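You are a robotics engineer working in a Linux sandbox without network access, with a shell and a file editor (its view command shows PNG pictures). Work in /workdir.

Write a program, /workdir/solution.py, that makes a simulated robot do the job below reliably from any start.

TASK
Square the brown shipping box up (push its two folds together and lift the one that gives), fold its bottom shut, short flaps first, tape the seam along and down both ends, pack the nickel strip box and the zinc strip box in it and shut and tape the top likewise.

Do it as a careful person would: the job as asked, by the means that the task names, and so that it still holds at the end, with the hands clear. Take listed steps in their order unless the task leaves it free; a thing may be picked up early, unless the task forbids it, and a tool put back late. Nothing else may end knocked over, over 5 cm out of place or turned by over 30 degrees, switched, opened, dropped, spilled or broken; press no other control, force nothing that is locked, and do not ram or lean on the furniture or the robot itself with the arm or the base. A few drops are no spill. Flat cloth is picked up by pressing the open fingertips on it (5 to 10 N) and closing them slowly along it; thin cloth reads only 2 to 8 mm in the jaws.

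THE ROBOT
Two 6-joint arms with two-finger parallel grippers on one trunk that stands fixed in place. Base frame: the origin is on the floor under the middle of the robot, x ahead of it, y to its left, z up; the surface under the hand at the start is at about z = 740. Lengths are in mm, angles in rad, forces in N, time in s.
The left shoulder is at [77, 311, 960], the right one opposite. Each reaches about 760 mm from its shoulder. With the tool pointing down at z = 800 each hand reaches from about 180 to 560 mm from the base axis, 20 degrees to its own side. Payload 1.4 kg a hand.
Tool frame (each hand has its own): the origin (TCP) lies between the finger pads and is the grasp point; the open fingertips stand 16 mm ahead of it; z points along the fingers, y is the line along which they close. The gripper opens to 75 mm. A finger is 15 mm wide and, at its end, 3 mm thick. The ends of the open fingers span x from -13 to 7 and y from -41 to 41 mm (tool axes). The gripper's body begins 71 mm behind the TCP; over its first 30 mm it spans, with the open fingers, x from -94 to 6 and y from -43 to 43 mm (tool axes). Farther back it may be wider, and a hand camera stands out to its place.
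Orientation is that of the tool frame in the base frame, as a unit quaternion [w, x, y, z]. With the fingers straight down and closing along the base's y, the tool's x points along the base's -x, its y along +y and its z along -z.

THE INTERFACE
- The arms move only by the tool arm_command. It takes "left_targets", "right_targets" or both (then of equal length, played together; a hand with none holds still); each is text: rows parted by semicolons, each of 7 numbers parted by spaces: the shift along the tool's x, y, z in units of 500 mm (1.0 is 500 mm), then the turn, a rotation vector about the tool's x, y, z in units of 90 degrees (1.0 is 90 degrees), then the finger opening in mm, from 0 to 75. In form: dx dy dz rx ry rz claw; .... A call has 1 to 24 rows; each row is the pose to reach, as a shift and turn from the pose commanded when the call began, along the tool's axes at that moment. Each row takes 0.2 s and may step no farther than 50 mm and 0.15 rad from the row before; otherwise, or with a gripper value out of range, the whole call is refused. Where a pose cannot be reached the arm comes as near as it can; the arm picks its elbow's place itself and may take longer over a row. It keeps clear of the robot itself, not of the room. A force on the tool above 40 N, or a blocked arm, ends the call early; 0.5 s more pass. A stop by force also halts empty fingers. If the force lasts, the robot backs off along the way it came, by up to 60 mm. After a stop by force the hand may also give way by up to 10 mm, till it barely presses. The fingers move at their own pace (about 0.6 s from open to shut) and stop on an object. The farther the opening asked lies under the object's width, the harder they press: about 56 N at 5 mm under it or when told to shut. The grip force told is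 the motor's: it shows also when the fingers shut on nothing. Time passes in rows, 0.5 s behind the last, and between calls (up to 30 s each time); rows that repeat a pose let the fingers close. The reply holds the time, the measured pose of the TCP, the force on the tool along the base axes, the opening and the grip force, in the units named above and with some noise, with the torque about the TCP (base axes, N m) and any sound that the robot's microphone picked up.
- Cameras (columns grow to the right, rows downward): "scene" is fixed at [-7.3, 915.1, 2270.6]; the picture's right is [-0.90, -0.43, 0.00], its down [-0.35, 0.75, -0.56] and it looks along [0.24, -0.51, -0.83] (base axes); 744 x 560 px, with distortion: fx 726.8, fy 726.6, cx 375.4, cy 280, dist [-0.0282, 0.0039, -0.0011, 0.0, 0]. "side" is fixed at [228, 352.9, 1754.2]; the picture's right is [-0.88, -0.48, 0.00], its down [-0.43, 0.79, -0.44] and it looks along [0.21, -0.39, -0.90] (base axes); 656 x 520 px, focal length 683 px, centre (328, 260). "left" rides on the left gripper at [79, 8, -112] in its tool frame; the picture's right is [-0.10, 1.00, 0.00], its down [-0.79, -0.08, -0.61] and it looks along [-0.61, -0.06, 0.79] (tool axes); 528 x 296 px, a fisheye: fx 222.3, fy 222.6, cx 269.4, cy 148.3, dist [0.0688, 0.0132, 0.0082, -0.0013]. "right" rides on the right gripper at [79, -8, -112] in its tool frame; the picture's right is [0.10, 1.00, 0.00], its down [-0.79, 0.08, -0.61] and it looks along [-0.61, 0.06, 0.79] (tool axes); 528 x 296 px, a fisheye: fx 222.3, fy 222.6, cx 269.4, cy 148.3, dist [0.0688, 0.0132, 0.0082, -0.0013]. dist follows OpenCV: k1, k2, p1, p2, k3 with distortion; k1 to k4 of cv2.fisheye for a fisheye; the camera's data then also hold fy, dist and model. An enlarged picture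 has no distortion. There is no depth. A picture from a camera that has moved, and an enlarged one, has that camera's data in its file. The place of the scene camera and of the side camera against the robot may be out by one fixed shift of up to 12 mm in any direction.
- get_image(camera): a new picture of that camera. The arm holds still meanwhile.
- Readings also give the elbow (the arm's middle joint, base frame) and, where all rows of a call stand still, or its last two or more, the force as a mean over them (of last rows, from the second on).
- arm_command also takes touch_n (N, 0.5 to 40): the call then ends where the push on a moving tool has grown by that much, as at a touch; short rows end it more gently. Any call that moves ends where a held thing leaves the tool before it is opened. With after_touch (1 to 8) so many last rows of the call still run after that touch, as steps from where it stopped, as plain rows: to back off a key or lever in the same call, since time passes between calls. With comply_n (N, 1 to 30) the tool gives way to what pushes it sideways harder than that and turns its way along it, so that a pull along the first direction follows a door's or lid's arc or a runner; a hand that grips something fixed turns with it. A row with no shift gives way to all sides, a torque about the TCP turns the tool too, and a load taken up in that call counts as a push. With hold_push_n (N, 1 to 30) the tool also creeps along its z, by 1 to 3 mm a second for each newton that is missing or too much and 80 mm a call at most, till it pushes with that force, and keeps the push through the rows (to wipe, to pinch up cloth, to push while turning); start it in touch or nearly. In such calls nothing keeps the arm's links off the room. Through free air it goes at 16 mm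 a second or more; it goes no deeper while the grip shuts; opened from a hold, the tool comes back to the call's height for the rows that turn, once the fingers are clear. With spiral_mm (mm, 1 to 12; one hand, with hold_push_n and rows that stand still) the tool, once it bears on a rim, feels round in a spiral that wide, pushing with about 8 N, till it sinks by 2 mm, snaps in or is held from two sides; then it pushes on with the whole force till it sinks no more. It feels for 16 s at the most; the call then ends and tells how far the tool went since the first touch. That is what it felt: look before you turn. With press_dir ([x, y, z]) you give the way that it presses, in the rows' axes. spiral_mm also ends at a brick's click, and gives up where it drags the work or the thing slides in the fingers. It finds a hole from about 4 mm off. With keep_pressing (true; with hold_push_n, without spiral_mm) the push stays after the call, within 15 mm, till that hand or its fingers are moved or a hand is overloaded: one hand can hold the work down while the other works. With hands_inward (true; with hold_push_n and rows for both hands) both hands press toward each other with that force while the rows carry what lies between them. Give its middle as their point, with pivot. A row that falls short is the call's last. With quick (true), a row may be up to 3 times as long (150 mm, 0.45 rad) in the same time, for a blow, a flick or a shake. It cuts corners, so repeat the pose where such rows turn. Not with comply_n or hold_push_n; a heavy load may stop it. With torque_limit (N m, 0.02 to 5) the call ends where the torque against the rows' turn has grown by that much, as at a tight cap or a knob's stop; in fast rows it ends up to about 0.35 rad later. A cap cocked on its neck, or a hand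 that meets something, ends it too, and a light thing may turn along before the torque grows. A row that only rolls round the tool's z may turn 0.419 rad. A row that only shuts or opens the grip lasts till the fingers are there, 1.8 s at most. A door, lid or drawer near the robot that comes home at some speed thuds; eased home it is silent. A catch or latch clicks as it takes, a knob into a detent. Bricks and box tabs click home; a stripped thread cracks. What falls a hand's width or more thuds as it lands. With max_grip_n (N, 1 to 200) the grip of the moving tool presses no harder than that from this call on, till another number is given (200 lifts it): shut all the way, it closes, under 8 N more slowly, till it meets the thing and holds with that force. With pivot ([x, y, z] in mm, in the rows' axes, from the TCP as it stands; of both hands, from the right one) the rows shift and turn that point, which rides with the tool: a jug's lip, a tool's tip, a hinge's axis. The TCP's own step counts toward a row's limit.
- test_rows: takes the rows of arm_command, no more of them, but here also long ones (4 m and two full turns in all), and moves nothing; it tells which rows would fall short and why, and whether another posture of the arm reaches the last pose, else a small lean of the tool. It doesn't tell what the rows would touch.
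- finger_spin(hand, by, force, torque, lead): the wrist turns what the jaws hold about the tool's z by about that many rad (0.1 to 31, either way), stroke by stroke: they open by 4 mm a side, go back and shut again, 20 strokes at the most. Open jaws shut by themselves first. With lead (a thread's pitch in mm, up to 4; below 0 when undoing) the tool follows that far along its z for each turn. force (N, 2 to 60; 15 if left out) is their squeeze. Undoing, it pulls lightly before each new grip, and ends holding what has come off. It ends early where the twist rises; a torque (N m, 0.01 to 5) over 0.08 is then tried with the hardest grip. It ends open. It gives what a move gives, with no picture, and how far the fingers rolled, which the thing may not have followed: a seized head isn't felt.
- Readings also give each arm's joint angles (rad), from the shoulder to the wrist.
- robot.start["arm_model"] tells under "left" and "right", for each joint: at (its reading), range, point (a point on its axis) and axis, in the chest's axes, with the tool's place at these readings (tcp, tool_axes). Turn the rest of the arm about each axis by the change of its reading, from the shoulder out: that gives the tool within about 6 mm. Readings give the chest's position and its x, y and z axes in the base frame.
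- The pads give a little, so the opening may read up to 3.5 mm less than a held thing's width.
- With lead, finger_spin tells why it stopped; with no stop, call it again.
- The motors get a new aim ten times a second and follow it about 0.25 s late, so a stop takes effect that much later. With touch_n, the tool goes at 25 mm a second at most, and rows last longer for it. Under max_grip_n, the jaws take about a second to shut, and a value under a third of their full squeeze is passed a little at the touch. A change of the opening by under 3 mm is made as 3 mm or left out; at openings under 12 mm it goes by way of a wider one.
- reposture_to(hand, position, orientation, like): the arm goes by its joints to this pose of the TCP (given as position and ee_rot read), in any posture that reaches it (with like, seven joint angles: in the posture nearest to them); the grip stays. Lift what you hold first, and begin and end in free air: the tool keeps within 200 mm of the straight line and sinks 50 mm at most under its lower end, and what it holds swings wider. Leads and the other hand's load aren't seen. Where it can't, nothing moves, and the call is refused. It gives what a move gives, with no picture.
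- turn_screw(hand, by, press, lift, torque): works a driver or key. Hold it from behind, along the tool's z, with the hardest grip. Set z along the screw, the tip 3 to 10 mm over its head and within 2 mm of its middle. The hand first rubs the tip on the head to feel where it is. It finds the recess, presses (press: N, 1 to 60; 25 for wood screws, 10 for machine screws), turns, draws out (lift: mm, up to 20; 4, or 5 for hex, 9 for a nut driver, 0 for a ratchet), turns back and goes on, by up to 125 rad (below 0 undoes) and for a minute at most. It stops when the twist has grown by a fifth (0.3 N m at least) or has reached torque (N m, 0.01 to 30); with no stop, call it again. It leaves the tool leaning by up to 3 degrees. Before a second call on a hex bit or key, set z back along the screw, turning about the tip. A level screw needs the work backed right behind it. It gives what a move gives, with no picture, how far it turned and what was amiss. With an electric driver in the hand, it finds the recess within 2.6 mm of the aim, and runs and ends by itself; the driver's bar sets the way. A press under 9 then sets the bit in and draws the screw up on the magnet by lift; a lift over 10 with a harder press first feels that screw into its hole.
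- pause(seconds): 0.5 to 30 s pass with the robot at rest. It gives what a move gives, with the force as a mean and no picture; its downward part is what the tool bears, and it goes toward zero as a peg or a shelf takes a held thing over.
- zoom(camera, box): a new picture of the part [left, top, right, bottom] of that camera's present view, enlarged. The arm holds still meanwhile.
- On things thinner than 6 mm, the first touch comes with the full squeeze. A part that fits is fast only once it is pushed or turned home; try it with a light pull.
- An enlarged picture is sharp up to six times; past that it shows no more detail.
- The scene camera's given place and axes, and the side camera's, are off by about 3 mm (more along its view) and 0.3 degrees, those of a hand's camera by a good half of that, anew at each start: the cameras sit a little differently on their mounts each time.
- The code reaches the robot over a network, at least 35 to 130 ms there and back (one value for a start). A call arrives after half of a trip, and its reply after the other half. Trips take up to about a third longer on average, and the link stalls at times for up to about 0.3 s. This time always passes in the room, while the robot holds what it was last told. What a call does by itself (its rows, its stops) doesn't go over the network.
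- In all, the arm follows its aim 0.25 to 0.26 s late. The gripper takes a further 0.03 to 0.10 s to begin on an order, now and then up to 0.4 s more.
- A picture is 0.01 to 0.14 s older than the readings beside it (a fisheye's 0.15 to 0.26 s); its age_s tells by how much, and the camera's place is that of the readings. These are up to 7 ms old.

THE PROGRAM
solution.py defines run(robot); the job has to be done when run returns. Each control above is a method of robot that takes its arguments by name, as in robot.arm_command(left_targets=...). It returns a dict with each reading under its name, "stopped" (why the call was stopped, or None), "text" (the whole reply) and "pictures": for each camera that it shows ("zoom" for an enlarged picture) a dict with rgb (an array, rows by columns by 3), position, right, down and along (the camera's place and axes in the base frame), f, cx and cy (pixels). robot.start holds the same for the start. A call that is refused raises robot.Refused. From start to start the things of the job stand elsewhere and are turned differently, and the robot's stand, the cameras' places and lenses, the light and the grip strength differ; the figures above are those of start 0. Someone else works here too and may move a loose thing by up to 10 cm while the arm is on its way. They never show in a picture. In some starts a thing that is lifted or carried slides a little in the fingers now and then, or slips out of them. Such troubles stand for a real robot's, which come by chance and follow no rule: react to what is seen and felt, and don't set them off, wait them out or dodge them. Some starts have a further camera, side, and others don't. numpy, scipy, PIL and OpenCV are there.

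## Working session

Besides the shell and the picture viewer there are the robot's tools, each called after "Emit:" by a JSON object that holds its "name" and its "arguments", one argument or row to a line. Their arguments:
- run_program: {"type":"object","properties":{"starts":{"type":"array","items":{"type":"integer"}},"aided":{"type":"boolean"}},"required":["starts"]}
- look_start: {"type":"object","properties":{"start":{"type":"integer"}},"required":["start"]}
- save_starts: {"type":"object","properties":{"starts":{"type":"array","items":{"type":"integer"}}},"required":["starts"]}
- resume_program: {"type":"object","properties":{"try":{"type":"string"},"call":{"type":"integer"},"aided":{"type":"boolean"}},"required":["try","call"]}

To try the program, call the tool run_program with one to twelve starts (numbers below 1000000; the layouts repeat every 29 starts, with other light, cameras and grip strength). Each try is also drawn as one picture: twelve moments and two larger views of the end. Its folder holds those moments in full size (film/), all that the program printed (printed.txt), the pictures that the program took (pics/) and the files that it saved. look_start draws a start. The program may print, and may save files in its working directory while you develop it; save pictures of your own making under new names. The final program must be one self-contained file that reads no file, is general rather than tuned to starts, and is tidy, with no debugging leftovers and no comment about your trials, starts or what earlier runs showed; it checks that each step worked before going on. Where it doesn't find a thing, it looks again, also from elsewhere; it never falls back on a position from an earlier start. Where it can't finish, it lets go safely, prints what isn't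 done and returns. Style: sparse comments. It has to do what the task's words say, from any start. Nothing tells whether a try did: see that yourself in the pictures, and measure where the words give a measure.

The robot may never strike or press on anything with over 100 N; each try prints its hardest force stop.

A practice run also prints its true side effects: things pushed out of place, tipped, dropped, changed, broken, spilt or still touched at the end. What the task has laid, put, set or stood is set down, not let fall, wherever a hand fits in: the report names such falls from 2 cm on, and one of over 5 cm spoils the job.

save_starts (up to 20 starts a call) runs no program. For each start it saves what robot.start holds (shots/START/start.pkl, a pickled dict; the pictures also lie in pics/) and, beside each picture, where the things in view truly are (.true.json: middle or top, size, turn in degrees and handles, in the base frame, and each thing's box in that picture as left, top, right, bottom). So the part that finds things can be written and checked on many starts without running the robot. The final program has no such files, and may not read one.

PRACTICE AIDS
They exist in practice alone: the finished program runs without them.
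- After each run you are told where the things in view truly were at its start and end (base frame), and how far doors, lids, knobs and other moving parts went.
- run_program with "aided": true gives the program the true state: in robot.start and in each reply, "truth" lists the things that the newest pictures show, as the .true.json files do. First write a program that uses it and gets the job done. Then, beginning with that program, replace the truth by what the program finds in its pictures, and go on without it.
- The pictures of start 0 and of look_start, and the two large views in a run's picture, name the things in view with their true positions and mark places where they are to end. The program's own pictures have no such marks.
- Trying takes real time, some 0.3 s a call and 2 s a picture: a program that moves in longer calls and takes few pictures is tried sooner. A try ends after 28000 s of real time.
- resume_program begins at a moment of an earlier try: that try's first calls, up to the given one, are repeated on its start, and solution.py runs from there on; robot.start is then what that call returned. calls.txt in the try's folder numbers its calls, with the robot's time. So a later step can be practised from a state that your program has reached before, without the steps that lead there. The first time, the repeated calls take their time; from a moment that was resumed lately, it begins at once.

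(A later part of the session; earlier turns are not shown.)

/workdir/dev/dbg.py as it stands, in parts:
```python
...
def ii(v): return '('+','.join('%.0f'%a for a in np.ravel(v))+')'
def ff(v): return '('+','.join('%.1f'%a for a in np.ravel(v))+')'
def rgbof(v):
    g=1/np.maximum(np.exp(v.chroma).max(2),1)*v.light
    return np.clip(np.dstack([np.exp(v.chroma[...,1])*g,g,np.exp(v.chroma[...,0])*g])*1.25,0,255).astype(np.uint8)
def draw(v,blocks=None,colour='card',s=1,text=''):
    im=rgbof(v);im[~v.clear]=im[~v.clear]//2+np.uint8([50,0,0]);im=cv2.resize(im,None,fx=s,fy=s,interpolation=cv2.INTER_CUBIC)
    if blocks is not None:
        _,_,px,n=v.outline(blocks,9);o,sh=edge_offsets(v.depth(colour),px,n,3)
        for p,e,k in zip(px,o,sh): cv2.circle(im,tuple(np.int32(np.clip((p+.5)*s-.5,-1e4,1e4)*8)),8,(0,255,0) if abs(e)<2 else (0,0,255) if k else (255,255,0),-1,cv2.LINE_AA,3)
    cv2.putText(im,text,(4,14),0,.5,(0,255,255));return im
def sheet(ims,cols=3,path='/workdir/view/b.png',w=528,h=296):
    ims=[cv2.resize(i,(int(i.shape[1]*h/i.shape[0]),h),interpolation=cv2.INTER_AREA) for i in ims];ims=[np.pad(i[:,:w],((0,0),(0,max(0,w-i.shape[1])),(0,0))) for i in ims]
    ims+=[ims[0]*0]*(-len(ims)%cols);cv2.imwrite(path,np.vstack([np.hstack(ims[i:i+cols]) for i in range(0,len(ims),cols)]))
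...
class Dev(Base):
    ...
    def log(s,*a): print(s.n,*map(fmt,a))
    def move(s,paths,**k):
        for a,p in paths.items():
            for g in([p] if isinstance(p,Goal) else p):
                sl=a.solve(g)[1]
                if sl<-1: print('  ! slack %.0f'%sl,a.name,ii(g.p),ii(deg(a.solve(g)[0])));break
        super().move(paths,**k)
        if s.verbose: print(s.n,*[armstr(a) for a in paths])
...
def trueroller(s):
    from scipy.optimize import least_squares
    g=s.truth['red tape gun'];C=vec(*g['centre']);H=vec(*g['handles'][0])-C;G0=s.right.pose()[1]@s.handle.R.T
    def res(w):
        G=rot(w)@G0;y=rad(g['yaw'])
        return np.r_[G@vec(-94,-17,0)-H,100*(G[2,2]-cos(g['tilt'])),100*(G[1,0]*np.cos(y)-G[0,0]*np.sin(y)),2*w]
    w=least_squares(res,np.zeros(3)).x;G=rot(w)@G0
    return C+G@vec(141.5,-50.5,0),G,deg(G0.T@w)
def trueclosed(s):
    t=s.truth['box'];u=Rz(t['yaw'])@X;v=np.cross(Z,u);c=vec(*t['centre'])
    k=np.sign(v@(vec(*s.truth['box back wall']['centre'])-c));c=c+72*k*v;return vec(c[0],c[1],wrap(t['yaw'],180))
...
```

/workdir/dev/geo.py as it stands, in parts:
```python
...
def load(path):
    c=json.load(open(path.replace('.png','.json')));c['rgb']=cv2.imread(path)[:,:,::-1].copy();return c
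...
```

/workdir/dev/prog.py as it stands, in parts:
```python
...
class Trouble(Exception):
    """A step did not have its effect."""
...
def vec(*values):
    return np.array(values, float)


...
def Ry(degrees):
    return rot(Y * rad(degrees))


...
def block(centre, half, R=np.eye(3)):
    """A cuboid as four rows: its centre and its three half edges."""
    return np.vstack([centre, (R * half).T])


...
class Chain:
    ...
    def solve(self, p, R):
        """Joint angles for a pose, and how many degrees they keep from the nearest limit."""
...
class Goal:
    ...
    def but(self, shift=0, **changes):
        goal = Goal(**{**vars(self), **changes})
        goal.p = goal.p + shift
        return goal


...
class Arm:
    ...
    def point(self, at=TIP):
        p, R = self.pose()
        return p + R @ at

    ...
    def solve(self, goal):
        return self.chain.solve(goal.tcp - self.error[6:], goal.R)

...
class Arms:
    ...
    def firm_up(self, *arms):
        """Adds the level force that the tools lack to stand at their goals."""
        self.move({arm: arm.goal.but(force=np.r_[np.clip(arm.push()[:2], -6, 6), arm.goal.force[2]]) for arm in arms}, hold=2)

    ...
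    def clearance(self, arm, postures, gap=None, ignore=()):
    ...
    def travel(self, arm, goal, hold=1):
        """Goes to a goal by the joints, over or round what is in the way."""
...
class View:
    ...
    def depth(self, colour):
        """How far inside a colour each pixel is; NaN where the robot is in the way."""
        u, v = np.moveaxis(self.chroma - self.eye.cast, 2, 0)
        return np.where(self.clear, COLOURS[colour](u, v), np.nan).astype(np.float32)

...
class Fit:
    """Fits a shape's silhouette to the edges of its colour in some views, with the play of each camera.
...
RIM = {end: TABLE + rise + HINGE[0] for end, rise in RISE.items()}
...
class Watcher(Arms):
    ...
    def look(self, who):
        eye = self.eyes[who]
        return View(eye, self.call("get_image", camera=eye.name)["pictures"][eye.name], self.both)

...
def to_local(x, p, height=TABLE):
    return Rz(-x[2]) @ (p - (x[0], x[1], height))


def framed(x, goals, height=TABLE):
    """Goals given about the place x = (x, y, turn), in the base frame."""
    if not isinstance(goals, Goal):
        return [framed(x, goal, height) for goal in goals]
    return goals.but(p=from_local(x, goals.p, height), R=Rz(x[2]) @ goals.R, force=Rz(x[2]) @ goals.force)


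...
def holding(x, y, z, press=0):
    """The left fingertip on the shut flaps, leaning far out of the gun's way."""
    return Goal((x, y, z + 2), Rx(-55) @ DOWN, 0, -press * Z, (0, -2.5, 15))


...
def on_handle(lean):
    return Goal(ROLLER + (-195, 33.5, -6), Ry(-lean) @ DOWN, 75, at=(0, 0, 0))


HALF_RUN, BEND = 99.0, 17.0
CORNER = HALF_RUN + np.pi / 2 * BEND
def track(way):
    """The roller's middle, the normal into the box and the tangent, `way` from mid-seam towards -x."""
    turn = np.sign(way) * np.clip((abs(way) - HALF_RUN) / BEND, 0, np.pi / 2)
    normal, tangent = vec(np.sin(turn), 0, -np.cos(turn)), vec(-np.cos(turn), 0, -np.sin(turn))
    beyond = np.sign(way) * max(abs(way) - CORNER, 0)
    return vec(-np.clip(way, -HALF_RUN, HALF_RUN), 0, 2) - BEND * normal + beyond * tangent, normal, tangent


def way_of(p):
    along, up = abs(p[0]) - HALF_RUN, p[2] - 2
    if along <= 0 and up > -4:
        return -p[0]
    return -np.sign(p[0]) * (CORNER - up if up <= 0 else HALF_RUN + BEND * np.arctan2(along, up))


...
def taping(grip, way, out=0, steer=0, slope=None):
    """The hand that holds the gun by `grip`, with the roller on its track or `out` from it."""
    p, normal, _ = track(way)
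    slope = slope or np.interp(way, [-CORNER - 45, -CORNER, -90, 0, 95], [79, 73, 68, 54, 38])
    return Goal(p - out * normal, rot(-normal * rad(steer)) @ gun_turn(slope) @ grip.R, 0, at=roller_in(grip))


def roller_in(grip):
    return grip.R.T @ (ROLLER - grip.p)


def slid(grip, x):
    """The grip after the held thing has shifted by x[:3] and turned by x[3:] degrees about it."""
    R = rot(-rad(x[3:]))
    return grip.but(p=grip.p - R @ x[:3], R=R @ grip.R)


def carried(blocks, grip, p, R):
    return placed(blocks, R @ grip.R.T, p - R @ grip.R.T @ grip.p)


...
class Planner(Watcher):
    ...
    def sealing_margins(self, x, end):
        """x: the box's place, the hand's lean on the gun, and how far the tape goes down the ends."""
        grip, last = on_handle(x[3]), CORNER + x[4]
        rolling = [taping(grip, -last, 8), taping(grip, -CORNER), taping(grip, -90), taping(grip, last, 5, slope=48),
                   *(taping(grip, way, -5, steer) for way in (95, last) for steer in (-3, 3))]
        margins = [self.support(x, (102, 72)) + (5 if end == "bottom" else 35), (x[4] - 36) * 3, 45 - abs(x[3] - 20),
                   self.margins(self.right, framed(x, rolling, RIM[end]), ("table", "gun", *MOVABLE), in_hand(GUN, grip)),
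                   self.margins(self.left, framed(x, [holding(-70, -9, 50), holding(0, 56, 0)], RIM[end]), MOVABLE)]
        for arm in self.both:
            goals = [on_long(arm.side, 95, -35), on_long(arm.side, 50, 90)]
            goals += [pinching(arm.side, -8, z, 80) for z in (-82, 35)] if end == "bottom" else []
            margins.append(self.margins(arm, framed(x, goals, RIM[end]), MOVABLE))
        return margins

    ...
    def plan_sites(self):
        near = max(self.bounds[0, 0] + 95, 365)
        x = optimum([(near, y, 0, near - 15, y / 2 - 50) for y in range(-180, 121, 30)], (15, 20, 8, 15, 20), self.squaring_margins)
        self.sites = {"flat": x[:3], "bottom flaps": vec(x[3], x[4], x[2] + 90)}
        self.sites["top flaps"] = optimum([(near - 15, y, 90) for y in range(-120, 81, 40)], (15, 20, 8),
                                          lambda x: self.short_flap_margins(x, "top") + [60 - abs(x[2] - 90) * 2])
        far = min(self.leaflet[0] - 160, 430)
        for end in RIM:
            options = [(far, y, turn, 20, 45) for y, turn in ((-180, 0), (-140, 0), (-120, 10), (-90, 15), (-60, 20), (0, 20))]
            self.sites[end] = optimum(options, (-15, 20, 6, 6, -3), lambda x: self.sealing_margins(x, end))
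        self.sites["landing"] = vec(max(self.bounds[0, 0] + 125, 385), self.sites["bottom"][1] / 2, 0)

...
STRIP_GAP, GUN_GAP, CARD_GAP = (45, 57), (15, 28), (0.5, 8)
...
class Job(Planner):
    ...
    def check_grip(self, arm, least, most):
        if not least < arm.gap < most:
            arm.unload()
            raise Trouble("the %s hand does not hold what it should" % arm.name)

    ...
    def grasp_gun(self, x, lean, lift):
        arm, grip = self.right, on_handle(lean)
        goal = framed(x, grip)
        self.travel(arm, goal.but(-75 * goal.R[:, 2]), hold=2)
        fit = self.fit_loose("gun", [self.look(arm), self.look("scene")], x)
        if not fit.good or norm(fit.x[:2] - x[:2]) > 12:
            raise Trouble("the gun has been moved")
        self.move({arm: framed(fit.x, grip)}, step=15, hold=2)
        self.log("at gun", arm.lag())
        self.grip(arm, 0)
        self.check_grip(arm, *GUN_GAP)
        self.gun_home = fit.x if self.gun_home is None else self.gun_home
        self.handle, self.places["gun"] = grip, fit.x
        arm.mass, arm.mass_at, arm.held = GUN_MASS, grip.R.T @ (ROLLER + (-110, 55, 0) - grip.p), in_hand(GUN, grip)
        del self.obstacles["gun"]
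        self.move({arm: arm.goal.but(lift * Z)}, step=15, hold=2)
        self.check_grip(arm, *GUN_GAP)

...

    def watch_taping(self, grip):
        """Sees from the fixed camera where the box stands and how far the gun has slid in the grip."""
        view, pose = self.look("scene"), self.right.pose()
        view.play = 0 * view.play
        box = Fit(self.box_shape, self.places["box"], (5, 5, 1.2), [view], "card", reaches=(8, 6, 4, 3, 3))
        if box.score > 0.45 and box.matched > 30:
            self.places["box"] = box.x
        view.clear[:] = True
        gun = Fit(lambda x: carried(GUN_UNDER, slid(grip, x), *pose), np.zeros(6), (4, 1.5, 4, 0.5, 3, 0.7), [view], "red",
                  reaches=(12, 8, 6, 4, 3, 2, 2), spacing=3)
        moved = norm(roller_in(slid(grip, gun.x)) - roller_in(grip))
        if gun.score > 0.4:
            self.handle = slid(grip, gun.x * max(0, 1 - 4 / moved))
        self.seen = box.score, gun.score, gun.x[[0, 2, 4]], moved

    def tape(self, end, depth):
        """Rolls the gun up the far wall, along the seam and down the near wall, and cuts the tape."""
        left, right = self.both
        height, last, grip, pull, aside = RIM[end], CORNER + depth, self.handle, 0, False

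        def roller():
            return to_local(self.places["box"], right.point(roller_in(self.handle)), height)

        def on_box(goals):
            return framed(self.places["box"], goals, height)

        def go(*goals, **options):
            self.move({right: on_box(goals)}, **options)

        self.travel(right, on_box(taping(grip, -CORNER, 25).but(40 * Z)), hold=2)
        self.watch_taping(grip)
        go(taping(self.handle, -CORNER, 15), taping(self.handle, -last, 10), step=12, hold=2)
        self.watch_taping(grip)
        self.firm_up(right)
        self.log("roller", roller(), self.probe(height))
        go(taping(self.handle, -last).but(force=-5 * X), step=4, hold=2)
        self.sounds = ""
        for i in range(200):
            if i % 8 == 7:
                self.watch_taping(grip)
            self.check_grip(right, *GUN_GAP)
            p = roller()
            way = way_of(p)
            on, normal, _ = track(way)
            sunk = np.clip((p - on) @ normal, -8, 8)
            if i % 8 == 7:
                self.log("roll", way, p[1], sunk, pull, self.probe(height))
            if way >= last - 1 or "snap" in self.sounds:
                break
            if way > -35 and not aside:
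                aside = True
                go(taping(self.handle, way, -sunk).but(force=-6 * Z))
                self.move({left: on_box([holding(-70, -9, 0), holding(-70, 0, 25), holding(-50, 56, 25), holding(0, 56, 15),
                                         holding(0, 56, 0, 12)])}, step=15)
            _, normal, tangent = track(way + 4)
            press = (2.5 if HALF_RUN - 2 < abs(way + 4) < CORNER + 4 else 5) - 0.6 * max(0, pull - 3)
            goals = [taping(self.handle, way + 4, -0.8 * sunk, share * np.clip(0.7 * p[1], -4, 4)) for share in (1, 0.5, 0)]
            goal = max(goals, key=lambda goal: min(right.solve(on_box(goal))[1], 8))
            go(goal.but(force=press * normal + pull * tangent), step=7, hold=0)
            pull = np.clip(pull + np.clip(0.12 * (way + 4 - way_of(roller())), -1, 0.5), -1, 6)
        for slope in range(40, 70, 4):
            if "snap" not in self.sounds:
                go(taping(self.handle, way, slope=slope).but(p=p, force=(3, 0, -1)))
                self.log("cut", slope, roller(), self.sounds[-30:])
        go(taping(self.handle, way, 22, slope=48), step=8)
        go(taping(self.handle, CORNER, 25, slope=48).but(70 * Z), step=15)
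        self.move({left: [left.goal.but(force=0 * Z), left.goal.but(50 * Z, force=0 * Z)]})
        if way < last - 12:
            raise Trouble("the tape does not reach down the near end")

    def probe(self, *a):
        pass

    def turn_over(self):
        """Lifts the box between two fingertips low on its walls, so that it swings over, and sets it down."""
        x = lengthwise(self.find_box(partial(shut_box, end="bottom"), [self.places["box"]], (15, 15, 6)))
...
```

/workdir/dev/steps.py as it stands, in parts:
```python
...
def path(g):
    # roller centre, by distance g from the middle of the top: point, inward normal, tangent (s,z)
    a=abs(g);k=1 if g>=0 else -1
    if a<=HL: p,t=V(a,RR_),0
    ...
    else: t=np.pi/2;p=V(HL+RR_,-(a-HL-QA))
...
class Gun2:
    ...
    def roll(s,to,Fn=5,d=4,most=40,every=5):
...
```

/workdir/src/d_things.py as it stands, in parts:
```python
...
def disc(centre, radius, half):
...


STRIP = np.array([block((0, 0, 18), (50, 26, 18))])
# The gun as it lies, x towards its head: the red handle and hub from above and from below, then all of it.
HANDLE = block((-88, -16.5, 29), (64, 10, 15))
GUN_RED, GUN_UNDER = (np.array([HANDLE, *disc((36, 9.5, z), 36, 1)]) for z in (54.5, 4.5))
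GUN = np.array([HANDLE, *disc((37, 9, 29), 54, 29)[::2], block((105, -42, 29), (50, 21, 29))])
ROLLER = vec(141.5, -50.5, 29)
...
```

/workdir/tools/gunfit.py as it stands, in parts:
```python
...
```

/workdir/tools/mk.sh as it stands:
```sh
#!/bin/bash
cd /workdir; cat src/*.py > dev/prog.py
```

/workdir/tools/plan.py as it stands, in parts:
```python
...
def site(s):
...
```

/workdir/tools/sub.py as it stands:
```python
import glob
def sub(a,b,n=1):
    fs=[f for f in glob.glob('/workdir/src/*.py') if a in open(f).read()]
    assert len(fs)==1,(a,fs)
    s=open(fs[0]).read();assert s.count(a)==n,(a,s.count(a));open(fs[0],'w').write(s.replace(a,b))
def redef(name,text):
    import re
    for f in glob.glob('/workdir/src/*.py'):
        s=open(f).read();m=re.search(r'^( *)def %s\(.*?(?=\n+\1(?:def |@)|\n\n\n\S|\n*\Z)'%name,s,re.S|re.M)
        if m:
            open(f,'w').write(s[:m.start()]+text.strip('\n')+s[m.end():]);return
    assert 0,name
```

View /workdir/view/a.png

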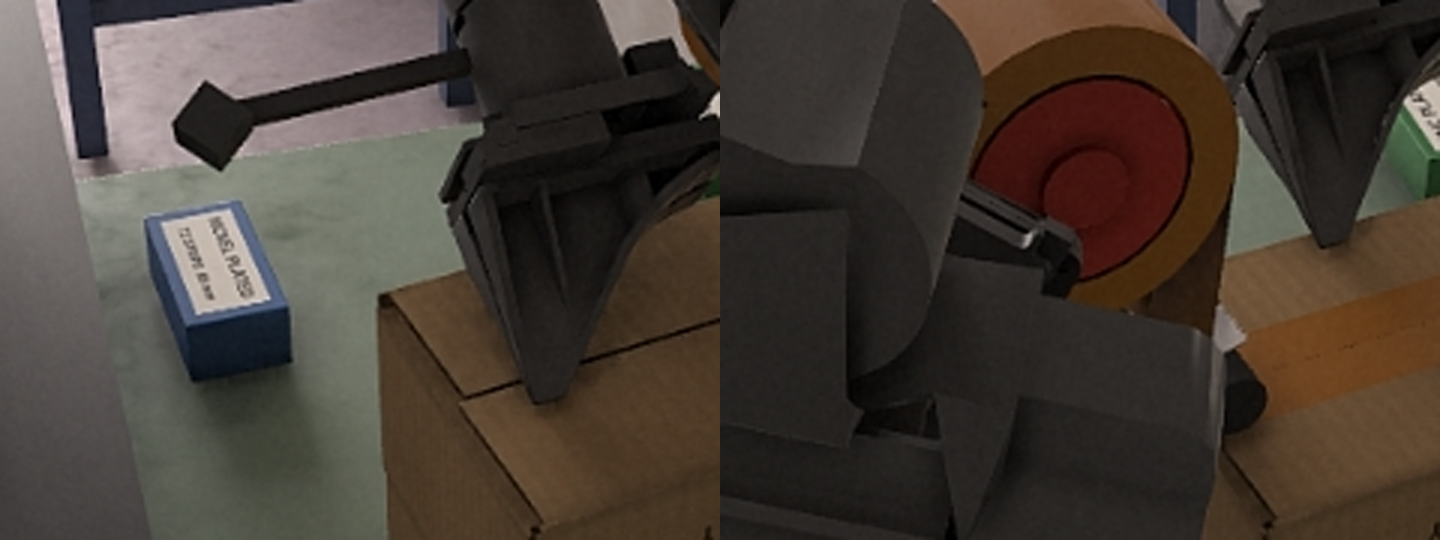

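View /workdir/runs/072_start1/film/09_651s.png

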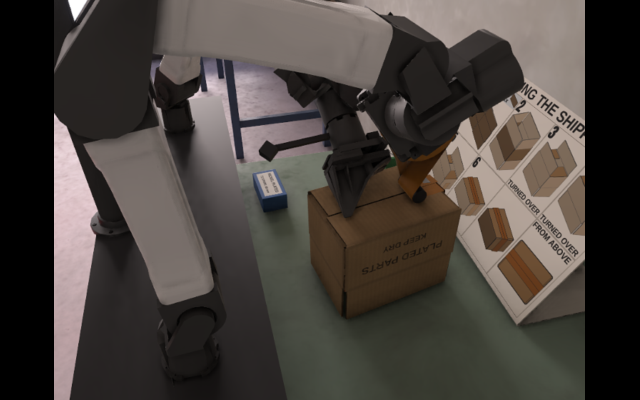

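```bash
cd /workdir; cat tools/plan.py; head -30 runs/072_start1/log.txt | grep -E "flat'|place" | cut -c1-250; grep -E "place|held|shut" runs/072_start1/log.txt | cut -c1-200; python3 - <<'E'
import pickle,glob,numpy as np
for s in range(29):
    f=glob.glob('/workdir/shots/%d/start.pkl'%s)
    if f:
        d=pickle.load(open(f[0],'rb'));print(s,np.round(d['pictures']['scene']['position']).astype(int),end='; ')
E
```

```text
import sys;sys.path.insert(0,'/workdir/dev')
from dbg import *
class Rb: start=pickle.load(open('/workdir/shots/0/start.pkl','rb'))
S=pickle.load(open('/workdir/dev/sites.pkl','rb'))
def site(s):
    j=Dev(Rb) if hasattr(prog,'Job') else Planner(Rb);d=S[s];j.bounds,j.leaflet=d['bounds'],d['leaflet'];j.obstacles['leaflet']=on_table(LEAFLET,j.leaflet);j.places['box']=d['places']['box'];j.obstacles['box']=lying_box(j.places['box'])
    for k in LOOSE: j.note(k,d['places'][k])
    return j
def low(m):
    v=[np.min(a) for a in m];k=int(np.argmin(v));return '%.0f#%d.%d'%(v[k],k,np.argmin(m[k]))
if __name__=='__main__':
  for s in map(int,sys.argv[1:]):
    j=site(s);t=time.time();j.plan_sites();T=j.sites;A=j.work_area()
    print(s,ii(T['flat']),ii(T['bottom flaps'][:2]),low(j.squaring_margins(np.r_[T['flat'],T['bottom flaps'][:2]])),'|',ii(T['top flaps']),low(j.short_flap_margins(T['top flaps'],'top')),*['| '+ii(T[e])+' '+low(j.sealing_margins(T[e],e)) for e in RIM],'|',ii([distance(corners(j.obstacles[k]),A).min() for k in STRIPS]),'%.0fs'%(time.time()-t))
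{'flat': '(373,87,6)', 'bottom flaps': '(332,-38,96)', 'top flaps': '(350,-80,90)', 'bottom': '(387,-124,7,30,47)', 'top': '(391,-67,20,20,42)', 'landing': '(385,-62,0)'}
173 place bottom flaps (332.3,-38.3,95.7) 27.9 14
191 place bottom (387.1,-124.5,6.9,30.1,46.6) -158.7 13.2
207 place bottom (387.1,-124.5,6.9,30.1,46.6) 11.1 13.2
216 shut (-3.4,21.0,-0.2) (-3.6,-17.8,0.0)
219 held (-70.2,-9.5,-2.0)
0 [  -7  915 2271]; 1 [ 133 -679 1369]; 2 [ 690  356 1503]; 3 [-196  665 1932]; 4 [  55 -635 1447]; 5 [  88 -838 1844]; 6 [ 107  575 1602]; 7 [ 184  558 1642]; 8 [ 118 -637 1353]; 9 [ -98  498 1603]; 10 [ 103 -452 1690]; 11 [-131  409 1536]; 12 [ 178  761 1310]; 13 [ 567 -699 1475]; 14 [  53 -882 1751]; 15 [  25 -693 1355]; 16 [ -103 -1037  1653]; 17 [ 208 -616 1474]; 18 [ 159 -672 1382]; 19 [-103  472 1649]; 20 [ 138 -624 1540]; 21 [ 760 -576 1485]; 22 [ 354 -714 1378]; 23 [ 487 -704 1454]; 24 [ 232 -616 1554]; 25 [ -12 -897 1585]; 26 [ -44 -855 1676]; 27 [ 162  511 1640]; 28 [   82 -1087  1577]; 
```

```bash
cd /workdir; ls runs/071_start3/probe_* | wc -l; python3 tools/gunfit.py 071_start3 6; python3 - <<'E'
import sys;sys.path.insert(0,'/workdir/dev')
from dbg import *
F=sorted(glob.glob('/workdir/runs/071_start3/probe_*.pkl'));ims=[]
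for f in (F[0],F[3]):
    V,pose,grip,P,G,b,x,h=pickle.load(open(f,'rb'))
    ims+=[rgbof(V[1]),rgbof(V[2])]
sheet(ims,2)
E
```

```text
24
0 read (5,1,1) | (-0.7,-2.2,-1.8) 0.60 (0,-2,2) | (-3.6,0.5,-0.3) 0.50 (3,-0,5)
1 read (-3,2,1) | (-2.1,-3.3,-1.5) 0.59 (-4,1,4) | (-4.0,0.4,-0.3) 0.51 (-4,1,5)
2 read (-3,3,-0) | (-0.6,-2.7,-1.8) 0.60 (-3,-0,1) | (-5.3,0.6,0.2) 0.51 (-3,3,5)
3 read (-3,5,2) | (-1.2,-3.1,-1.5) 0.68 (-3,3,3) | (-4.4,0.7,0.1) 0.53 (-3,4,6)
4 read (1,-1,2) | (0.5,-3.9,-1.7) 0.69 (0,-3,2) | (-3.7,0.5,-0.0) 0.50 (1,-3,6)
5 read (2,0,1) | (-0.7,-3.1,0.7) 0.71 (3,5,2) | (-3.7,1.1,-0.3) 0.52 (2,-2,4)
```

View /workdir/view/b.png

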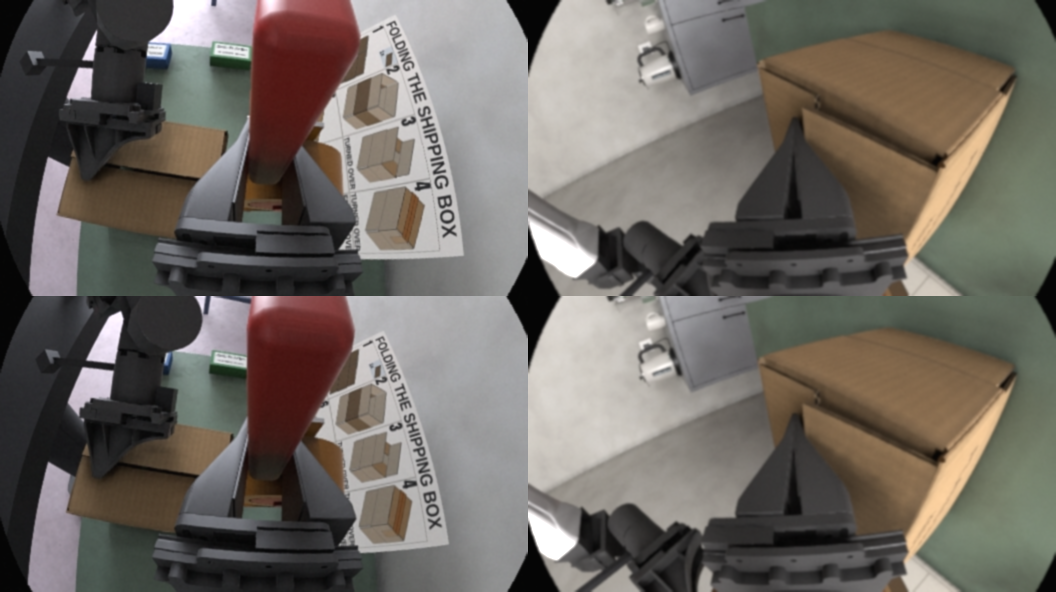

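```bash
cd /workdir; python3 - <<'E'
import sys;sys.path.insert(0,'/workdir/tools')
from plan import *
j=site(1)
for x,end in(((387,-124,7,30,47),'bottom'),((391,-67,20,20,42),'top'),((440,-182,0,22,42),'top')):
    g=on_handle(x[3]);print(x,end)
    for way in(-170,-126,-90,0,60,95,112,126,150,170):
        G=framed(x,taping(g,way),RIM[end]);q,sl=j.right.solve(G)
        def s(R=np.eye(3),d=0*X): return j.right.solve(G.but(d,R=R@G.R))[1]-sl
        u=Rz(x[2])
        print(way,ii(deg(q)),'%.0f'%sl,'room %.0f'%j.clearance(j.right,[q],25,('table','gun',*MOVABLE))[0],'rot x,y,z(+3):',ff([s(rot(u[:,k]*rad(3))) for k in range(3)]),'shift +10',ff([s(d=10*u[:,k]) for k in range(3)]))
E
```

```text
(387, -124, 7, 30, 47) bottom
-170 (4,40,60,74,30,84) 14 room 84 rot x,y,z(+3): (-1.7,-6.8,-8.9) shift +10 (-2.0,3.0,-2.4)
-126 (4,32,64,72,29,83) 16 room 117 rot x,y,z(+3): (-0.9,-6.4,-8.7) shift +10 (-1.5,3.0,-2.5)
-90 (3,19,80,65,29,83) 23 room 161 rot x,y,z(+3): (-0.7,-5.2,-7.9) shift +10 (-0.7,3.1,-2.4)
0 (1,-16,122,47,27,79) 25 room 200 rot x,y,z(+3): (-3.8,0.4,-1.6) shift +10 (0.1,1.2,0.0)
60 (-3,-40,141,50,24,72) 22 room 136 rot x,y,z(+3): (-4.4,0.8,-2.1) shift +10 (0.4,2.3,0.0)
95 (-10,-53,146,64,19,57) 17 room 108 rot x,y,z(+3): (-4.1,1.4,-5.5) shift +10 (0.7,3.3,0.0)
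112 (-14,-53,147,75,18,47) 13 room 101 rot x,y,z(+3): (-13.0,2.9,-11.7) shift +10 (3.8,6.2,-1.8)
126 (-15,-54,149,77,18,42) 11 room 88 rot x,y,z(+3): (-13.3,3.8,-10.8) shift +10 (5.7,7.9,-1.9)
150 (-15,-54,155,72,18,42) 16 room 64 rot x,y,z(+3): (-12.0,1.8,-9.8) shift +10 (0.9,1.2,-2.1)
170 (-15,-54,160,68,18,42) 15 room 44 rot x,y,z(+3): (-6.1,1.9,-4.1) shift +10 (-0.6,-3.2,0.6)
(391, -67, 20, 20, 42) top
-170 (13,66,36,86,20,70) 2 room 40 rot x,y,z(+3): (-8.8,-8.4,-13.5) shift +10 (-5.8,2.3,-2.6)
-126 (13,54,49,80,19,69) 8 room 70 rot x,y,z(+3): (-5.8,-8.2,-16.7) shift +10 (-3.2,3.1,-2.4)
-90 (12,39,72,69,18,67) 16 room 111 rot x,y,z(+3): (-2.9,-3.3,-11.0) shift +10 (0.0,0.0,-0.0)
0 (9,10,118,50,16,55) 14 room 174 rot x,y,z(+3): (-2.9,0.6,0.2) shift +10 (0.0,0.2,0.0)
60 (4,-4,138,53,14,35) 12 room 100 rot x,y,z(+3): (-2.3,0.7,1.0) shift +10 (-0.1,-0.1,0.0)
95 (-2,-7,146,65,13,11) 11 room 62 rot x,y,z(+3): (-0.9,0.6,1.0) shift +10 (-0.5,-1.0,0.0)
112 (-4,-7,149,70,14,3) 12 room 52 rot x,y,z(+3): (-3.7,0.4,-3.0) shift +10 (-0.7,-1.6,0.0)
126 (-5,-4,151,68,15,0) 13 room 38 rot x,y,z(+3): (-1.7,0.3,-0.9) shift +10 (-0.8,-1.8,0.0)
150 (-5,2,153,60,15,0) 13 room 17 rot x,y,z(+3): (-0.0,0.3,2.7) shift +10 (-0.8,-1.8,0.0)
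170 (-5,7,155,53,15,0) 13 room 10 rot x,y,z(+3): (-0.0,0.3,2.7) shift +10 (-0.8,-1.8,0.0)
(440, -182, 0, 22, 42) top
-170 (-5,57,51,74,22,75) 10 room 11 rot x,y,z(+3): (-2.0,-6.4,-10.4) shift +10 (-4.1,2.0,-1.2)
-126 (-6,47,61,70,21,75) 17 room 41 rot x,y,z(+3): (-2.4,-6.2,-11.6) shift +10 (-3.9,2.0,-1.5)
-90 (-6,34,80,61,20,73) 18 room 85 rot x,y,z(+3): (-3.1,0.3,-2.8) shift +10 (0.0,0.2,0.0)
0 (-9,4,124,40,18,65) 16 room 192 rot x,y,z(+3): (-3.2,0.5,-0.4) shift +10 (0.1,0.5,0.0)
60 (-14,-13,145,40,15,50) 13 room 111 rot x,y,z(+3): (-3.0,0.8,-0.0) shift +10 (0.1,0.7,0.0)
95 (-19,-20,153,53,13,30) 11 room 70 rot x,y,z(+3): (-2.0,0.9,1.2) shift +10 (-0.1,0.2,0.0)
112 (-21,-20,154,60,14,20) 12 room 57 rot x,y,z(+3): (-1.2,0.7,1.8) shift +10 (-0.3,-0.5,-0.0)
126 (-22,-17,157,59,14,17) 12 room 44 rot x,y,z(+3): (-0.8,0.7,2.0) shift +10 (-0.4,-0.7,0.0)
150 (-22,-11,160,50,14,17) 12 room 25 rot x,y,z(+3): (-0.8,0.7,2.0) shift +10 (-0.4,-1.5,0.0)
170 (-22,-5,162,41,14,17) 12 room 11 rot x,y,z(+3): (-0.8,0.7,2.0) shift +10 (-0.4,-4.2,0.0)
```

```bash
cd /workdir; cp -r src old/c9; python3 - <<'E'
import sys;sys.path.insert(0,'/workdir/dev')
from dbg import *
F=sorted(glob.glob('/workdir/runs/071_start3/probe_*.pkl'))
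def rounded(c,h,r): return [block(c,vec(*h)-r*vec(*k)) for k in ((0,1,1),(1,0,1),(1,1,0),(.3,.3,1),(.3,1,.3),(1,.3,.3))]
V,pose,grip,P,G,b,x,h=pickle.load(open(F[0],'rb'));Rv=V[1];Rv.play=Rv.eye.play*0;Rv.clear[:]=True
ims=[]
def shape(y): return carried(np.array(rounded((-88+y[0],-16.5+y[1],29+y[2]),(64,10.5+y[3],15+y[4]),4+y[5])),slid(grip,(0,0,0,0,y[6],y[7])*vec(1)),*pose)
f=Fit(shape,np.zeros(8),(4,1.5,2,2,2,2,1,1),[Rv],'red',reaches=(12,8,6,4,3,2,2),spacing=2);print(f.x,f.spread,f.score,f.matched)
ims.append(draw(Rv,np.vstack([f.blocks,carried(np.array(disc((36,9.5,54.5),36,1)),grip,*pose)]),'red',2))
d=Rv.depth('red');ims.append(cv2.resize(np.uint8(np.dstack([np.clip(128+d*300,0,255)]*3)),None,fx=2,fy=2))
cv2.imwrite('view/b.png',np.hstack([i[:,380:780] for i in ims]))
E
```

```text
[-2.12 -0.13 -0.43  0.33 -0.42 -0.72 -0.49 -0.71] [1.84 0.63 1.79 0.77 1.78 1.73 0.47 0.17] 0.5408805031446541 86
```

View /workdir/view/b.png

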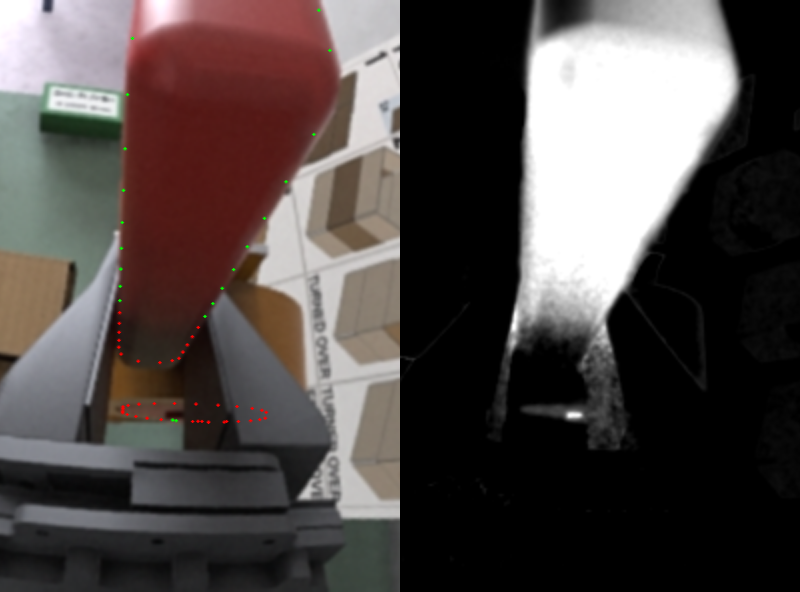

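```bash
cd /workdir; python3 - <<'E'
import sys;sys.path.insert(0,'tools')
from sub import *
sub('''# The gun as it lies, x towards its head: the red handle and hub from above and from below, then all of it.
HANDLE = block((-88, -16.5, 29), (64, 10, 15))
GUN_RED, GUN_UNDER = (np.array([HANDLE, *disc((36, 9.5, z), 36, 1)]) for z in (54.5, 4.5))
''','''# The gun as it lies, x towards its head: its red handle and hub, the handle from close by, and all of it.
HANDLE = block((-88, -16.5, 29), (64, 10, 15))
GUN_RED = np.array([HANDLE, *disc((36, 9.5, 54.5), 36, 1)])
ROUNDED_HANDLE = np.array([block((-91, -16.5, 29), vec(64, 10.5, 15) - 3.5 * np.roll(cut, i))
                           for cut in ((0, 1, 1), (1, 0.3, 0.3)) for i in range(3)])
''')
sub("return vec(-np.clip(way, -HALF_RUN, HALF_RUN), 0, 2) - BEND","return vec(-np.clip(way, -HALF_RUN, HALF_RUN), 0, -3) - BEND")
sub("abs(p[0]) - HALF_RUN, p[2] - 2","abs(p[0]) - HALF_RUN, p[2] + 3")
sub("(x[4] - 36) * 3, 45 - abs(x[3] - 20),","(x[4] - 32) * 3, 45 - abs(x[3] - 20) * 1.3,")
sub("options = [(far, y, turn, 20, 45)","options = [(far, y, turn, 20, 40)")
sub('''self.handle, self.places["gun"] = grip, fit.x''','''self.grasp, self.handle, self.places["gun"] = grip, grip, fit.x''')
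redef('watch_taping','''
    def watch_grip(self):
        """Sees from the hand's camera how the gun sits in the fingers."""
        self.check_grip(self.right, *GUN_GAP)
        view, pose = self.look(self.right), self.right.pose()
        view.play, view.clear[:] = view.play * (np.arange(15) > 8), True
        fit = Fit(lambda x: carried(ROUNDED_HANDLE, slid(self.grasp, x), *pose), np.zeros(6), (4, 1, 4, 0.5, 3, 1.2), [view], "red",
                  reaches=(24, 12, 8, 6, 4, 3, 2, 2), spacing=2)
        if fit.score > 0.4:
            self.handle = slid(self.grasp, fit.x)
        self.seen = fit.score, fit.x

    def watch_box(self):
        """Sees from the fixed camera whether the box has been dragged."""
        view = self.look("scene")
        view.play = 0 * view.play
        fit = Fit(self.box_shape, self.places["box"], (5, 5, 1.2), [view], "card", reaches=(8, 6, 4, 3, 3))
        if fit.score > 0.45 and fit.matched > 30:
            self.places["box"] = fit.x
''')
redef('tape','''
    def tape(self, end, depth):
        """Rolls the gun up the far wall, along the seam and down the near wall, and cuts the tape."""
        left, right = self.both
        height, last, pull, aside = RIM[end], CORNER + depth, 1, False

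        def roller():
            return to_local(self.places["box"], right.point(roller_in(self.handle)), height)

        def on_box(goals):
            return framed(self.places["box"], goals, height)

        def eased(goal):
            turned = [goal.but(R=goal.R @ Ry(-angle)) for angle in np.arange(0, 6, 0.5)]
            return max(turned, key=lambda goal: min(right.solve(goal)[1], 8))

        def go(goal, **options):
            self.move({right: eased(on_box(goal))}, **options)

        self.travel(right, eased(on_box(taping(self.handle, -CORNER, 25).but(40 * Z))), hold=2)
        self.watch_grip()
        self.watch_box()
        go(taping(self.handle, -CORNER, 15), step=12)
        go(taping(self.handle, -last, 10), step=12, hold=2)
        self.watch_grip()
        self.firm_up(right)
        self.log("roller", roller(), self.probe(height))
        go(taping(self.handle, -last).but(force=-5 * X), step=4, hold=2)
        self.sounds = ""
        for i in range(150):
            if i % 6 == 5:
                self.watch_grip()
                self.watch_box()
            p = roller()
            way = way_of(p)
            on, normal, _ = track(way)
            sunk = np.clip((p - on) @ normal, -8, 8)
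            self.trace(i, way, p[1], sunk, pull, height)
            if way >= last - 1 or "snap" in self.sounds:
                break
            if way > -75 and not aside:
                aside, pull = True, 0.5
                go(taping(self.handle, way, -sunk).but(force=-6 * Z))
                self.move({left: on_box([holding(-70, -9, 0), holding(-70, 0, 25), holding(-50, 56, 25), holding(0, 56, 15),
                                         holding(0, 56, 0, 12)])}, step=15)
                continue
            _, normal, tangent = track(way + 4)
            press = (2.5 if HALF_RUN - 6 < abs(way + 4) < CORNER + 4 else 5) - 0.6 * max(0, pull - 3)
            goal = taping(self.handle, way + 4, -0.8 * sunk, np.clip(0.7 * p[1], -4, 4))
            go(goal.but(force=press * normal + pull * tangent), step=7, hold=0)
            behind = way + 4 - way_of(roller())
            pull = np.clip(pull + np.clip(behind * (0.12 if behind > 0 else 0.2), -2, 0.5), -0.5, 6)
        for slope in range(40, 70, 4):
            if "snap" not in self.sounds:
                go(taping(self.handle, way, slope=slope).but(p=p, force=(3, 0, -1)))
                self.log("cut", slope, roller(), self.sounds[-10:])
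        go(taping(self.handle, way, 22, slope=48), step=8)
        go(taping(self.handle, CORNER, 25, slope=48).but(70 * Z), step=15)
        self.move({left: [left.goal.but(force=0 * Z), left.goal.but(50 * Z, force=0 * Z)]})
        if way < last - 12:
            raise Trouble("the tape does not reach down the near end")
''')
sub('''    def probe(self, *a):
        pass
''','''    def probe(self, *a):
        pass

    trace = probe
''')
E
cat >> dev/dbg.py <<'E'
def _probe(s,height):
    P,G,w=trueroller(s);b=trueclosed(s);x=s.places['box'];t=to_local(b,P,height);r=to_local(x,s.right.point(roller_in(s.handle)),height);r0=to_local(x,s.right.point(roller_in(s.grasp)),height)
    return 'true%s err%s raw%s box%s seen %.1f %s'%(ii(t),ii(r-t),ii(r0-t),ii(b-x),s.seen[0],ff(s.seen[1][[0,2,4,5]]))
Dev.probe=_probe
def _trace(s,i,way,y,sunk,pull,height):
    s.tr=(s.tr if i%6 else [])+['%.0f/%.0f/%.0f:%.1f'%(way,y,sunk,pull)]
    if i%6==5: print(s.n,*s.tr,s.probe(height))
Dev.trace=_trace
E
tools/mk.sh; cat > solution.py <<'E'
import sys;sys.path.insert(0,'/workdir/dev')
from dbg import *
def run(robot):
    go(robot,'072_start1','long bottom',until='over')
E
```

```text
(no output)
```

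Emit:
{"name": "resume_program", "arguments": {
  "try": "072_start1",
  "call": 219,
  "aided": true
}}

```text
start 1: the program crashed; ended at 473 s after 0 calls; force stops 0; side effects: ct carton back bottom is still touched; ct carton front bottom is still touched; picture: runs/073_start1/film.png
truly, at the start (base frame, mm): brown shipping box middle [293.0, -8.0, 742.0], turned -67.0 degrees; nickel strip box middle [236.0, 174.0, 758.0], turned -59.0 degrees; brown shipping box inside top [257.0, -24.0, 813.0], turned -67.0 degrees; zinc strip box middle [372.0, 180.0, 758.0], turned -52.0 degrees; brown shipping box left wall middle [282.0, 19.0, 748.0], turned to 2.0 degrees (shut 90.0, open 0.0); brown shipping box left bottom flap middle [210.0, -11.0, 748.0], turned to 0.0 degrees (shut 90.0, open 0.0); brown shipping box front bottom flap middle [219.0, -40.0, 742.0], turned to 0.0 degrees (shut 90.0, open 0.0); brown shipping box back wall middle [349.0, -137.0, 751.0], turned to 178.0 degrees (shut 90.0, open 0.0); brown shipping box back bottom flap middle [274.0, -169.0, 751.0], turned to 0.0 degrees (shut 90.0, open 0.0); brown shipping box left top flap middle [353.0, 50.0, 748.0], turned to 0.0 degrees (shut 90.0, open 0.0); brown shipping box front top flap middle [368.0, 24.0, 742.0], turned to 0.0 degrees (shut 90.0, open 0.0); brown shipping box right wall middle [361.0, -165.0, 744.0], turned to 2.0 degrees (shut 90.0, open 0.0); brown shipping box right bottom flap middle [289.0, -195.0, 744.0], turned to -0.0 degrees (shut 90.0, open 0.0); brown shipping box back top flap middle [423.0, -105.0, 751.0], turned to 0.0 degrees (shut 90.0, open 0.0); brown shipping box right top flap middle [432.0, -134.0, 744.0], turned to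 -0.0 degrees (shut 90.0, open 0.0); red tape gun middle [375.0, -344.0, 769.0], turned 6.0 degrees
truly, at the end (base frame, mm): brown shipping box middle [374.0, -48.0, 856.0], turned -173.0 degrees; nickel strip box middle [229.0, 151.0, 758.0], turned -86.0 degrees; brown shipping box inside top [383.0, -119.0, 896.0], turned -173.0 degrees; zinc strip box middle [530.0, 223.0, 758.0], turned 90.0 degrees; brown shipping box right bottom flap middle [316.0, -128.0, 898.0], turned to 90.1 degrees (shut 90.0, open 0.0); brown shipping box back bottom flap middle [385.0, -155.0, 902.0], turned to 90.4 degrees (shut 90.0, open 0.0); brown shipping box right wall middle [281.0, -132.0, 856.0], turned to 89.0 degrees (shut 90.0, open 0.0); brown shipping box front bottom flap middle [379.0, -83.0, 905.0], turned to 84.7 degrees (shut 90.0, open 0.0); brown shipping box left bottom flap middle [448.0, -111.0, 898.0], turned to 90.2 degrees (shut 90.0, open 0.0); brown shipping box back wall middle [390.0, -191.0, 856.0], turned to 90.9 degrees (shut 90.0, open 0.0); brown shipping box right top flap middle [281.0, -132.0, 779.0], turned to -0.0 degrees (shut 90.0, open 0.0); brown shipping box left wall middle [483.0, -107.0, 856.0], turned to 89.0 degrees (shut 90.0, open 0.0); brown shipping box back top flap middle [390.0, -192.0, 775.0], turned to -2.3 degrees (shut 90.0, open 0.0); brown shipping box front top flap middle [375.0, -50.0, 775.0], turned to 4.2 degrees (shut 90.0, open 0.0); brown shipping box left top flap middle [483.0, -107.0, 779.0], turned to 0.2 degrees (shut 90.0, open 0.0); red tape gun middle [375.0, -344.0, 769.0], turned 6.0 degrees
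truly, parts that move: brown shipping box left wall turns from 90 (shut) to 0 (open) degrees: 2 at the start, 2 to 135 on the way, 89 at the end; brown shipping box left bottom flap turns from 90 (shut) to 0 (open) degrees: 0 at the start, 0 to 141.7 on the way, 90.2 at the end; brown shipping box front bottom flap turns from 90 (shut) to 0 (open) degrees: 0 at the start, -0.8 to 90.3 on the way, 84.7 at the end; brown shipping box back wall turns from 90 (shut) to 0 (open) degrees: 178 at the start, 45 to 178 on the way, 90.9 at the end; brown shipping box back bottom flap turns from 90 (shut) to 0 (open) degrees: 0 at the start, -3.4 to 90.4 on the way, 90.4 at the end; brown shipping box left top flap turns from 90 (shut) to 0 (open) degrees: 0 at the start, 0 to 0.3 on the way, 0.2 at the end; brown shipping box front top flap turns from 90 (shut) to 0 (open) degrees: 0 at the start, -1.1 to 4.6 on the way, 4.2 at the end; brown shipping box right wall turns from 90 (shut) to 0 (open) degrees: 2 at the start, 2 to 135 on the way, 89 at the end
Traceback (most recent call last):
  File "solution.py", line 4, in run
    go(robot,'072_start1','long bottom',until='over')
    ~~^^^^^^^^^^^^^^^^^^^^^^^^^^^^^^^^^^^^^^^^^^^^^^^
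  File "/workdir/dev/dbg.py", line 104, in go
    quiet();j=restore(robot,run,after) if run else Dev(robot);S=STEPS(j);N=[n for n,_ in S]
              ~~~~~~~^^^^^^^^^^^^^^^^^
  File "/workdir/dev/dbg.py", line 60, in restore
    if hasattr(robot,'attach'): robot.attach(j)
                                ~~~~~~~~~~~~^^^
TypeError: Robot.__getattr__.<locals>.call() takes 0 positional arguments but 1 was given
```

```bash
cd /workdir; sed -i "s/if hasattr(robot,'attach'): robot.attach(j)/if DRY: robot.attach(j)/" dev/dbg.py; grep -n "attach" -r tools dev/*.py | head
```

```text
tools/dry.py:5:    def attach(s,b): s.b=b;s.start=dict(b.r);s.start.pop('truth',None)
dev/dbg.py:60:    if DRY: robot.attach(j)
dev/mot2.py:102:    if DRY: robot.attach(b)
dev/mot2.py:132:    if DRY: robot.attach(b)
```

Emit:
{"name": "resume_program", "arguments": {
  "try": "072_start1",
  "call": 219,
  "aided": true
}}

```text
start 1: the program ran to its end; ended at 727 s after 256 calls; force stops 0; side effects: none; picture: runs/074_start1/film.png
truly, at the start (base frame, mm): brown shipping box middle [293.0, -8.0, 742.0], turned -67.0 degrees; nickel strip box middle [236.0, 174.0, 758.0], turned -59.0 degrees; brown shipping box inside top [257.0, -24.0, 813.0], turned -67.0 degrees; zinc strip box middle [372.0, 180.0, 758.0], turned -52.0 degrees; brown shipping box left wall middle [282.0, 19.0, 748.0], turned to 2.0 degrees (shut 90.0, open 0.0); brown shipping box left bottom flap middle [210.0, -11.0, 748.0], turned to 0.0 degrees (shut 90.0, open 0.0); brown shipping box front bottom flap middle [219.0, -40.0, 742.0], turned to 0.0 degrees (shut 90.0, open 0.0); brown shipping box back wall middle [349.0, -137.0, 751.0], turned to 178.0 degrees (shut 90.0, open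 0.0); brown shipping box back bottom flap middle [274.0, -169.0, 751.0], turned to 0.0 degrees (shut 90.0, open 0.0); brown shipping box left top flap middle [353.0, 50.0, 748.0], turned to 0.0 degrees (shut 90.0, open 0.0); brown shipping box front top flap middle [368.0, 24.0, 742.0], turned to 0.0 degrees (shut 90.0, open 0.0); brown shipping box right wall middle [361.0, -165.0, 744.0], turned to 2.0 degrees (shut 90.0, open 0.0); brown shipping box right bottom flap middle [289.0, -195.0, 744.0], turned to -0.0 degrees (shut 90.0, open 0.0); brown shipping box back top flap middle [423.0, -105.0, 751.0], turned to 0.0 degrees (shut 90.0, open 0.0); brown shipping box right top flap middle [432.0, -134.0, 744.0], turned to -0.0 degrees (shut 90.0, open 0.0); red tape gun middle [375.0, -344.0, 769.0], turned 6.0 degrees
truly, at the end (base frame, mm): brown shipping box middle [364.0, 13.0, 796.0], turned -3.0 degrees; nickel strip box middle [229.0, 151.0, 758.0], turned -86.0 degrees; brown shipping box inside top [361.0, -56.0, 752.0], turned -3.0 degrees; zinc strip box middle [530.0, 223.0, 758.0], turned 90.0 degrees; brown shipping box front top flap middle [364.0, 8.0, 877.0], turned to 0.8 degrees (shut 90.0, open 0.0); brown shipping box back top flap middle [359.0, -135.0, 868.0], turned to 0.3 degrees (shut 90.0, open 0.0); brown shipping box right top flap middle [463.0, -68.0, 869.0], turned to -0.0 degrees (shut 90.0, open 0.0); brown shipping box back wall middle [359.0, -130.0, 787.0], turned to 90.9 degrees (shut 90.0, open 0.0); brown shipping box left top flap middle [260.0, -59.0, 869.0], turned to 0.2 degrees (shut 90.0, open 0.0); brown shipping box right wall middle [463.0, -63.0, 791.0], turned to 89.1 degrees (shut 90.0, open 0.0); brown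 shipping box front bottom flap middle [362.0, -20.0, 746.0], turned to 86.5 degrees (shut 90.0, open 0.0); brown shipping box back bottom flap middle [361.0, -92.0, 743.0], turned to 89.3 degrees (shut 90.0, open 0.0); brown shipping box left wall middle [260.0, -54.0, 791.0], turned to 89.1 degrees (shut 90.0, open 0.0); brown shipping box right bottom flap middle [428.0, -60.0, 750.0], turned to 89.6 degrees (shut 90.0, open 0.0); brown shipping box left bottom flap middle [295.0, -53.0, 750.0], turned to 89.6 degrees (shut 90.0, open 0.0); red tape gun middle [466.0, -381.0, 769.0], turned 7.0 degrees
truly, parts that move: brown shipping box left wall turns from 90 (shut) to 0 (open) degrees: 2 at the start, 2 to 89.1 on the way, 89.1 at the end; brown shipping box left bottom flap turns from 90 (shut) to 0 (open) degrees: 0 at the start, 0 to 90.2 on the way, 89.6 at the end; brown shipping box front bottom flap turns from 90 (shut) to 0 (open) degrees: 0 at the start, 0 to 86.6 on the way, 86.5 at the end; brown shipping box back wall turns from 90 (shut) to 0 (open) degrees: 178 at the start, 90.9 to 178 on the way, 90.9 at the end; brown shipping box back bottom flap turns from 90 (shut) to 0 (open) degrees: 0 at the start, 0 to 90.4 on the way, 89.3 at the end; brown shipping box left top flap turns from 90 (shut) to 0 (open) degrees: 0 at the start, 0 to 0.2 on the way, 0.2 at the end; brown shipping box front top flap turns from 90 (shut) to 0 (open) degrees: 0 at the start, 0 to 4.2 on the way, 0.8 at the end; brown shipping box right wall turns from 90 (shut) to 0 (open) degrees: 2 at the start, 2 to 89.2 on the way, 89.1 at the end
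```

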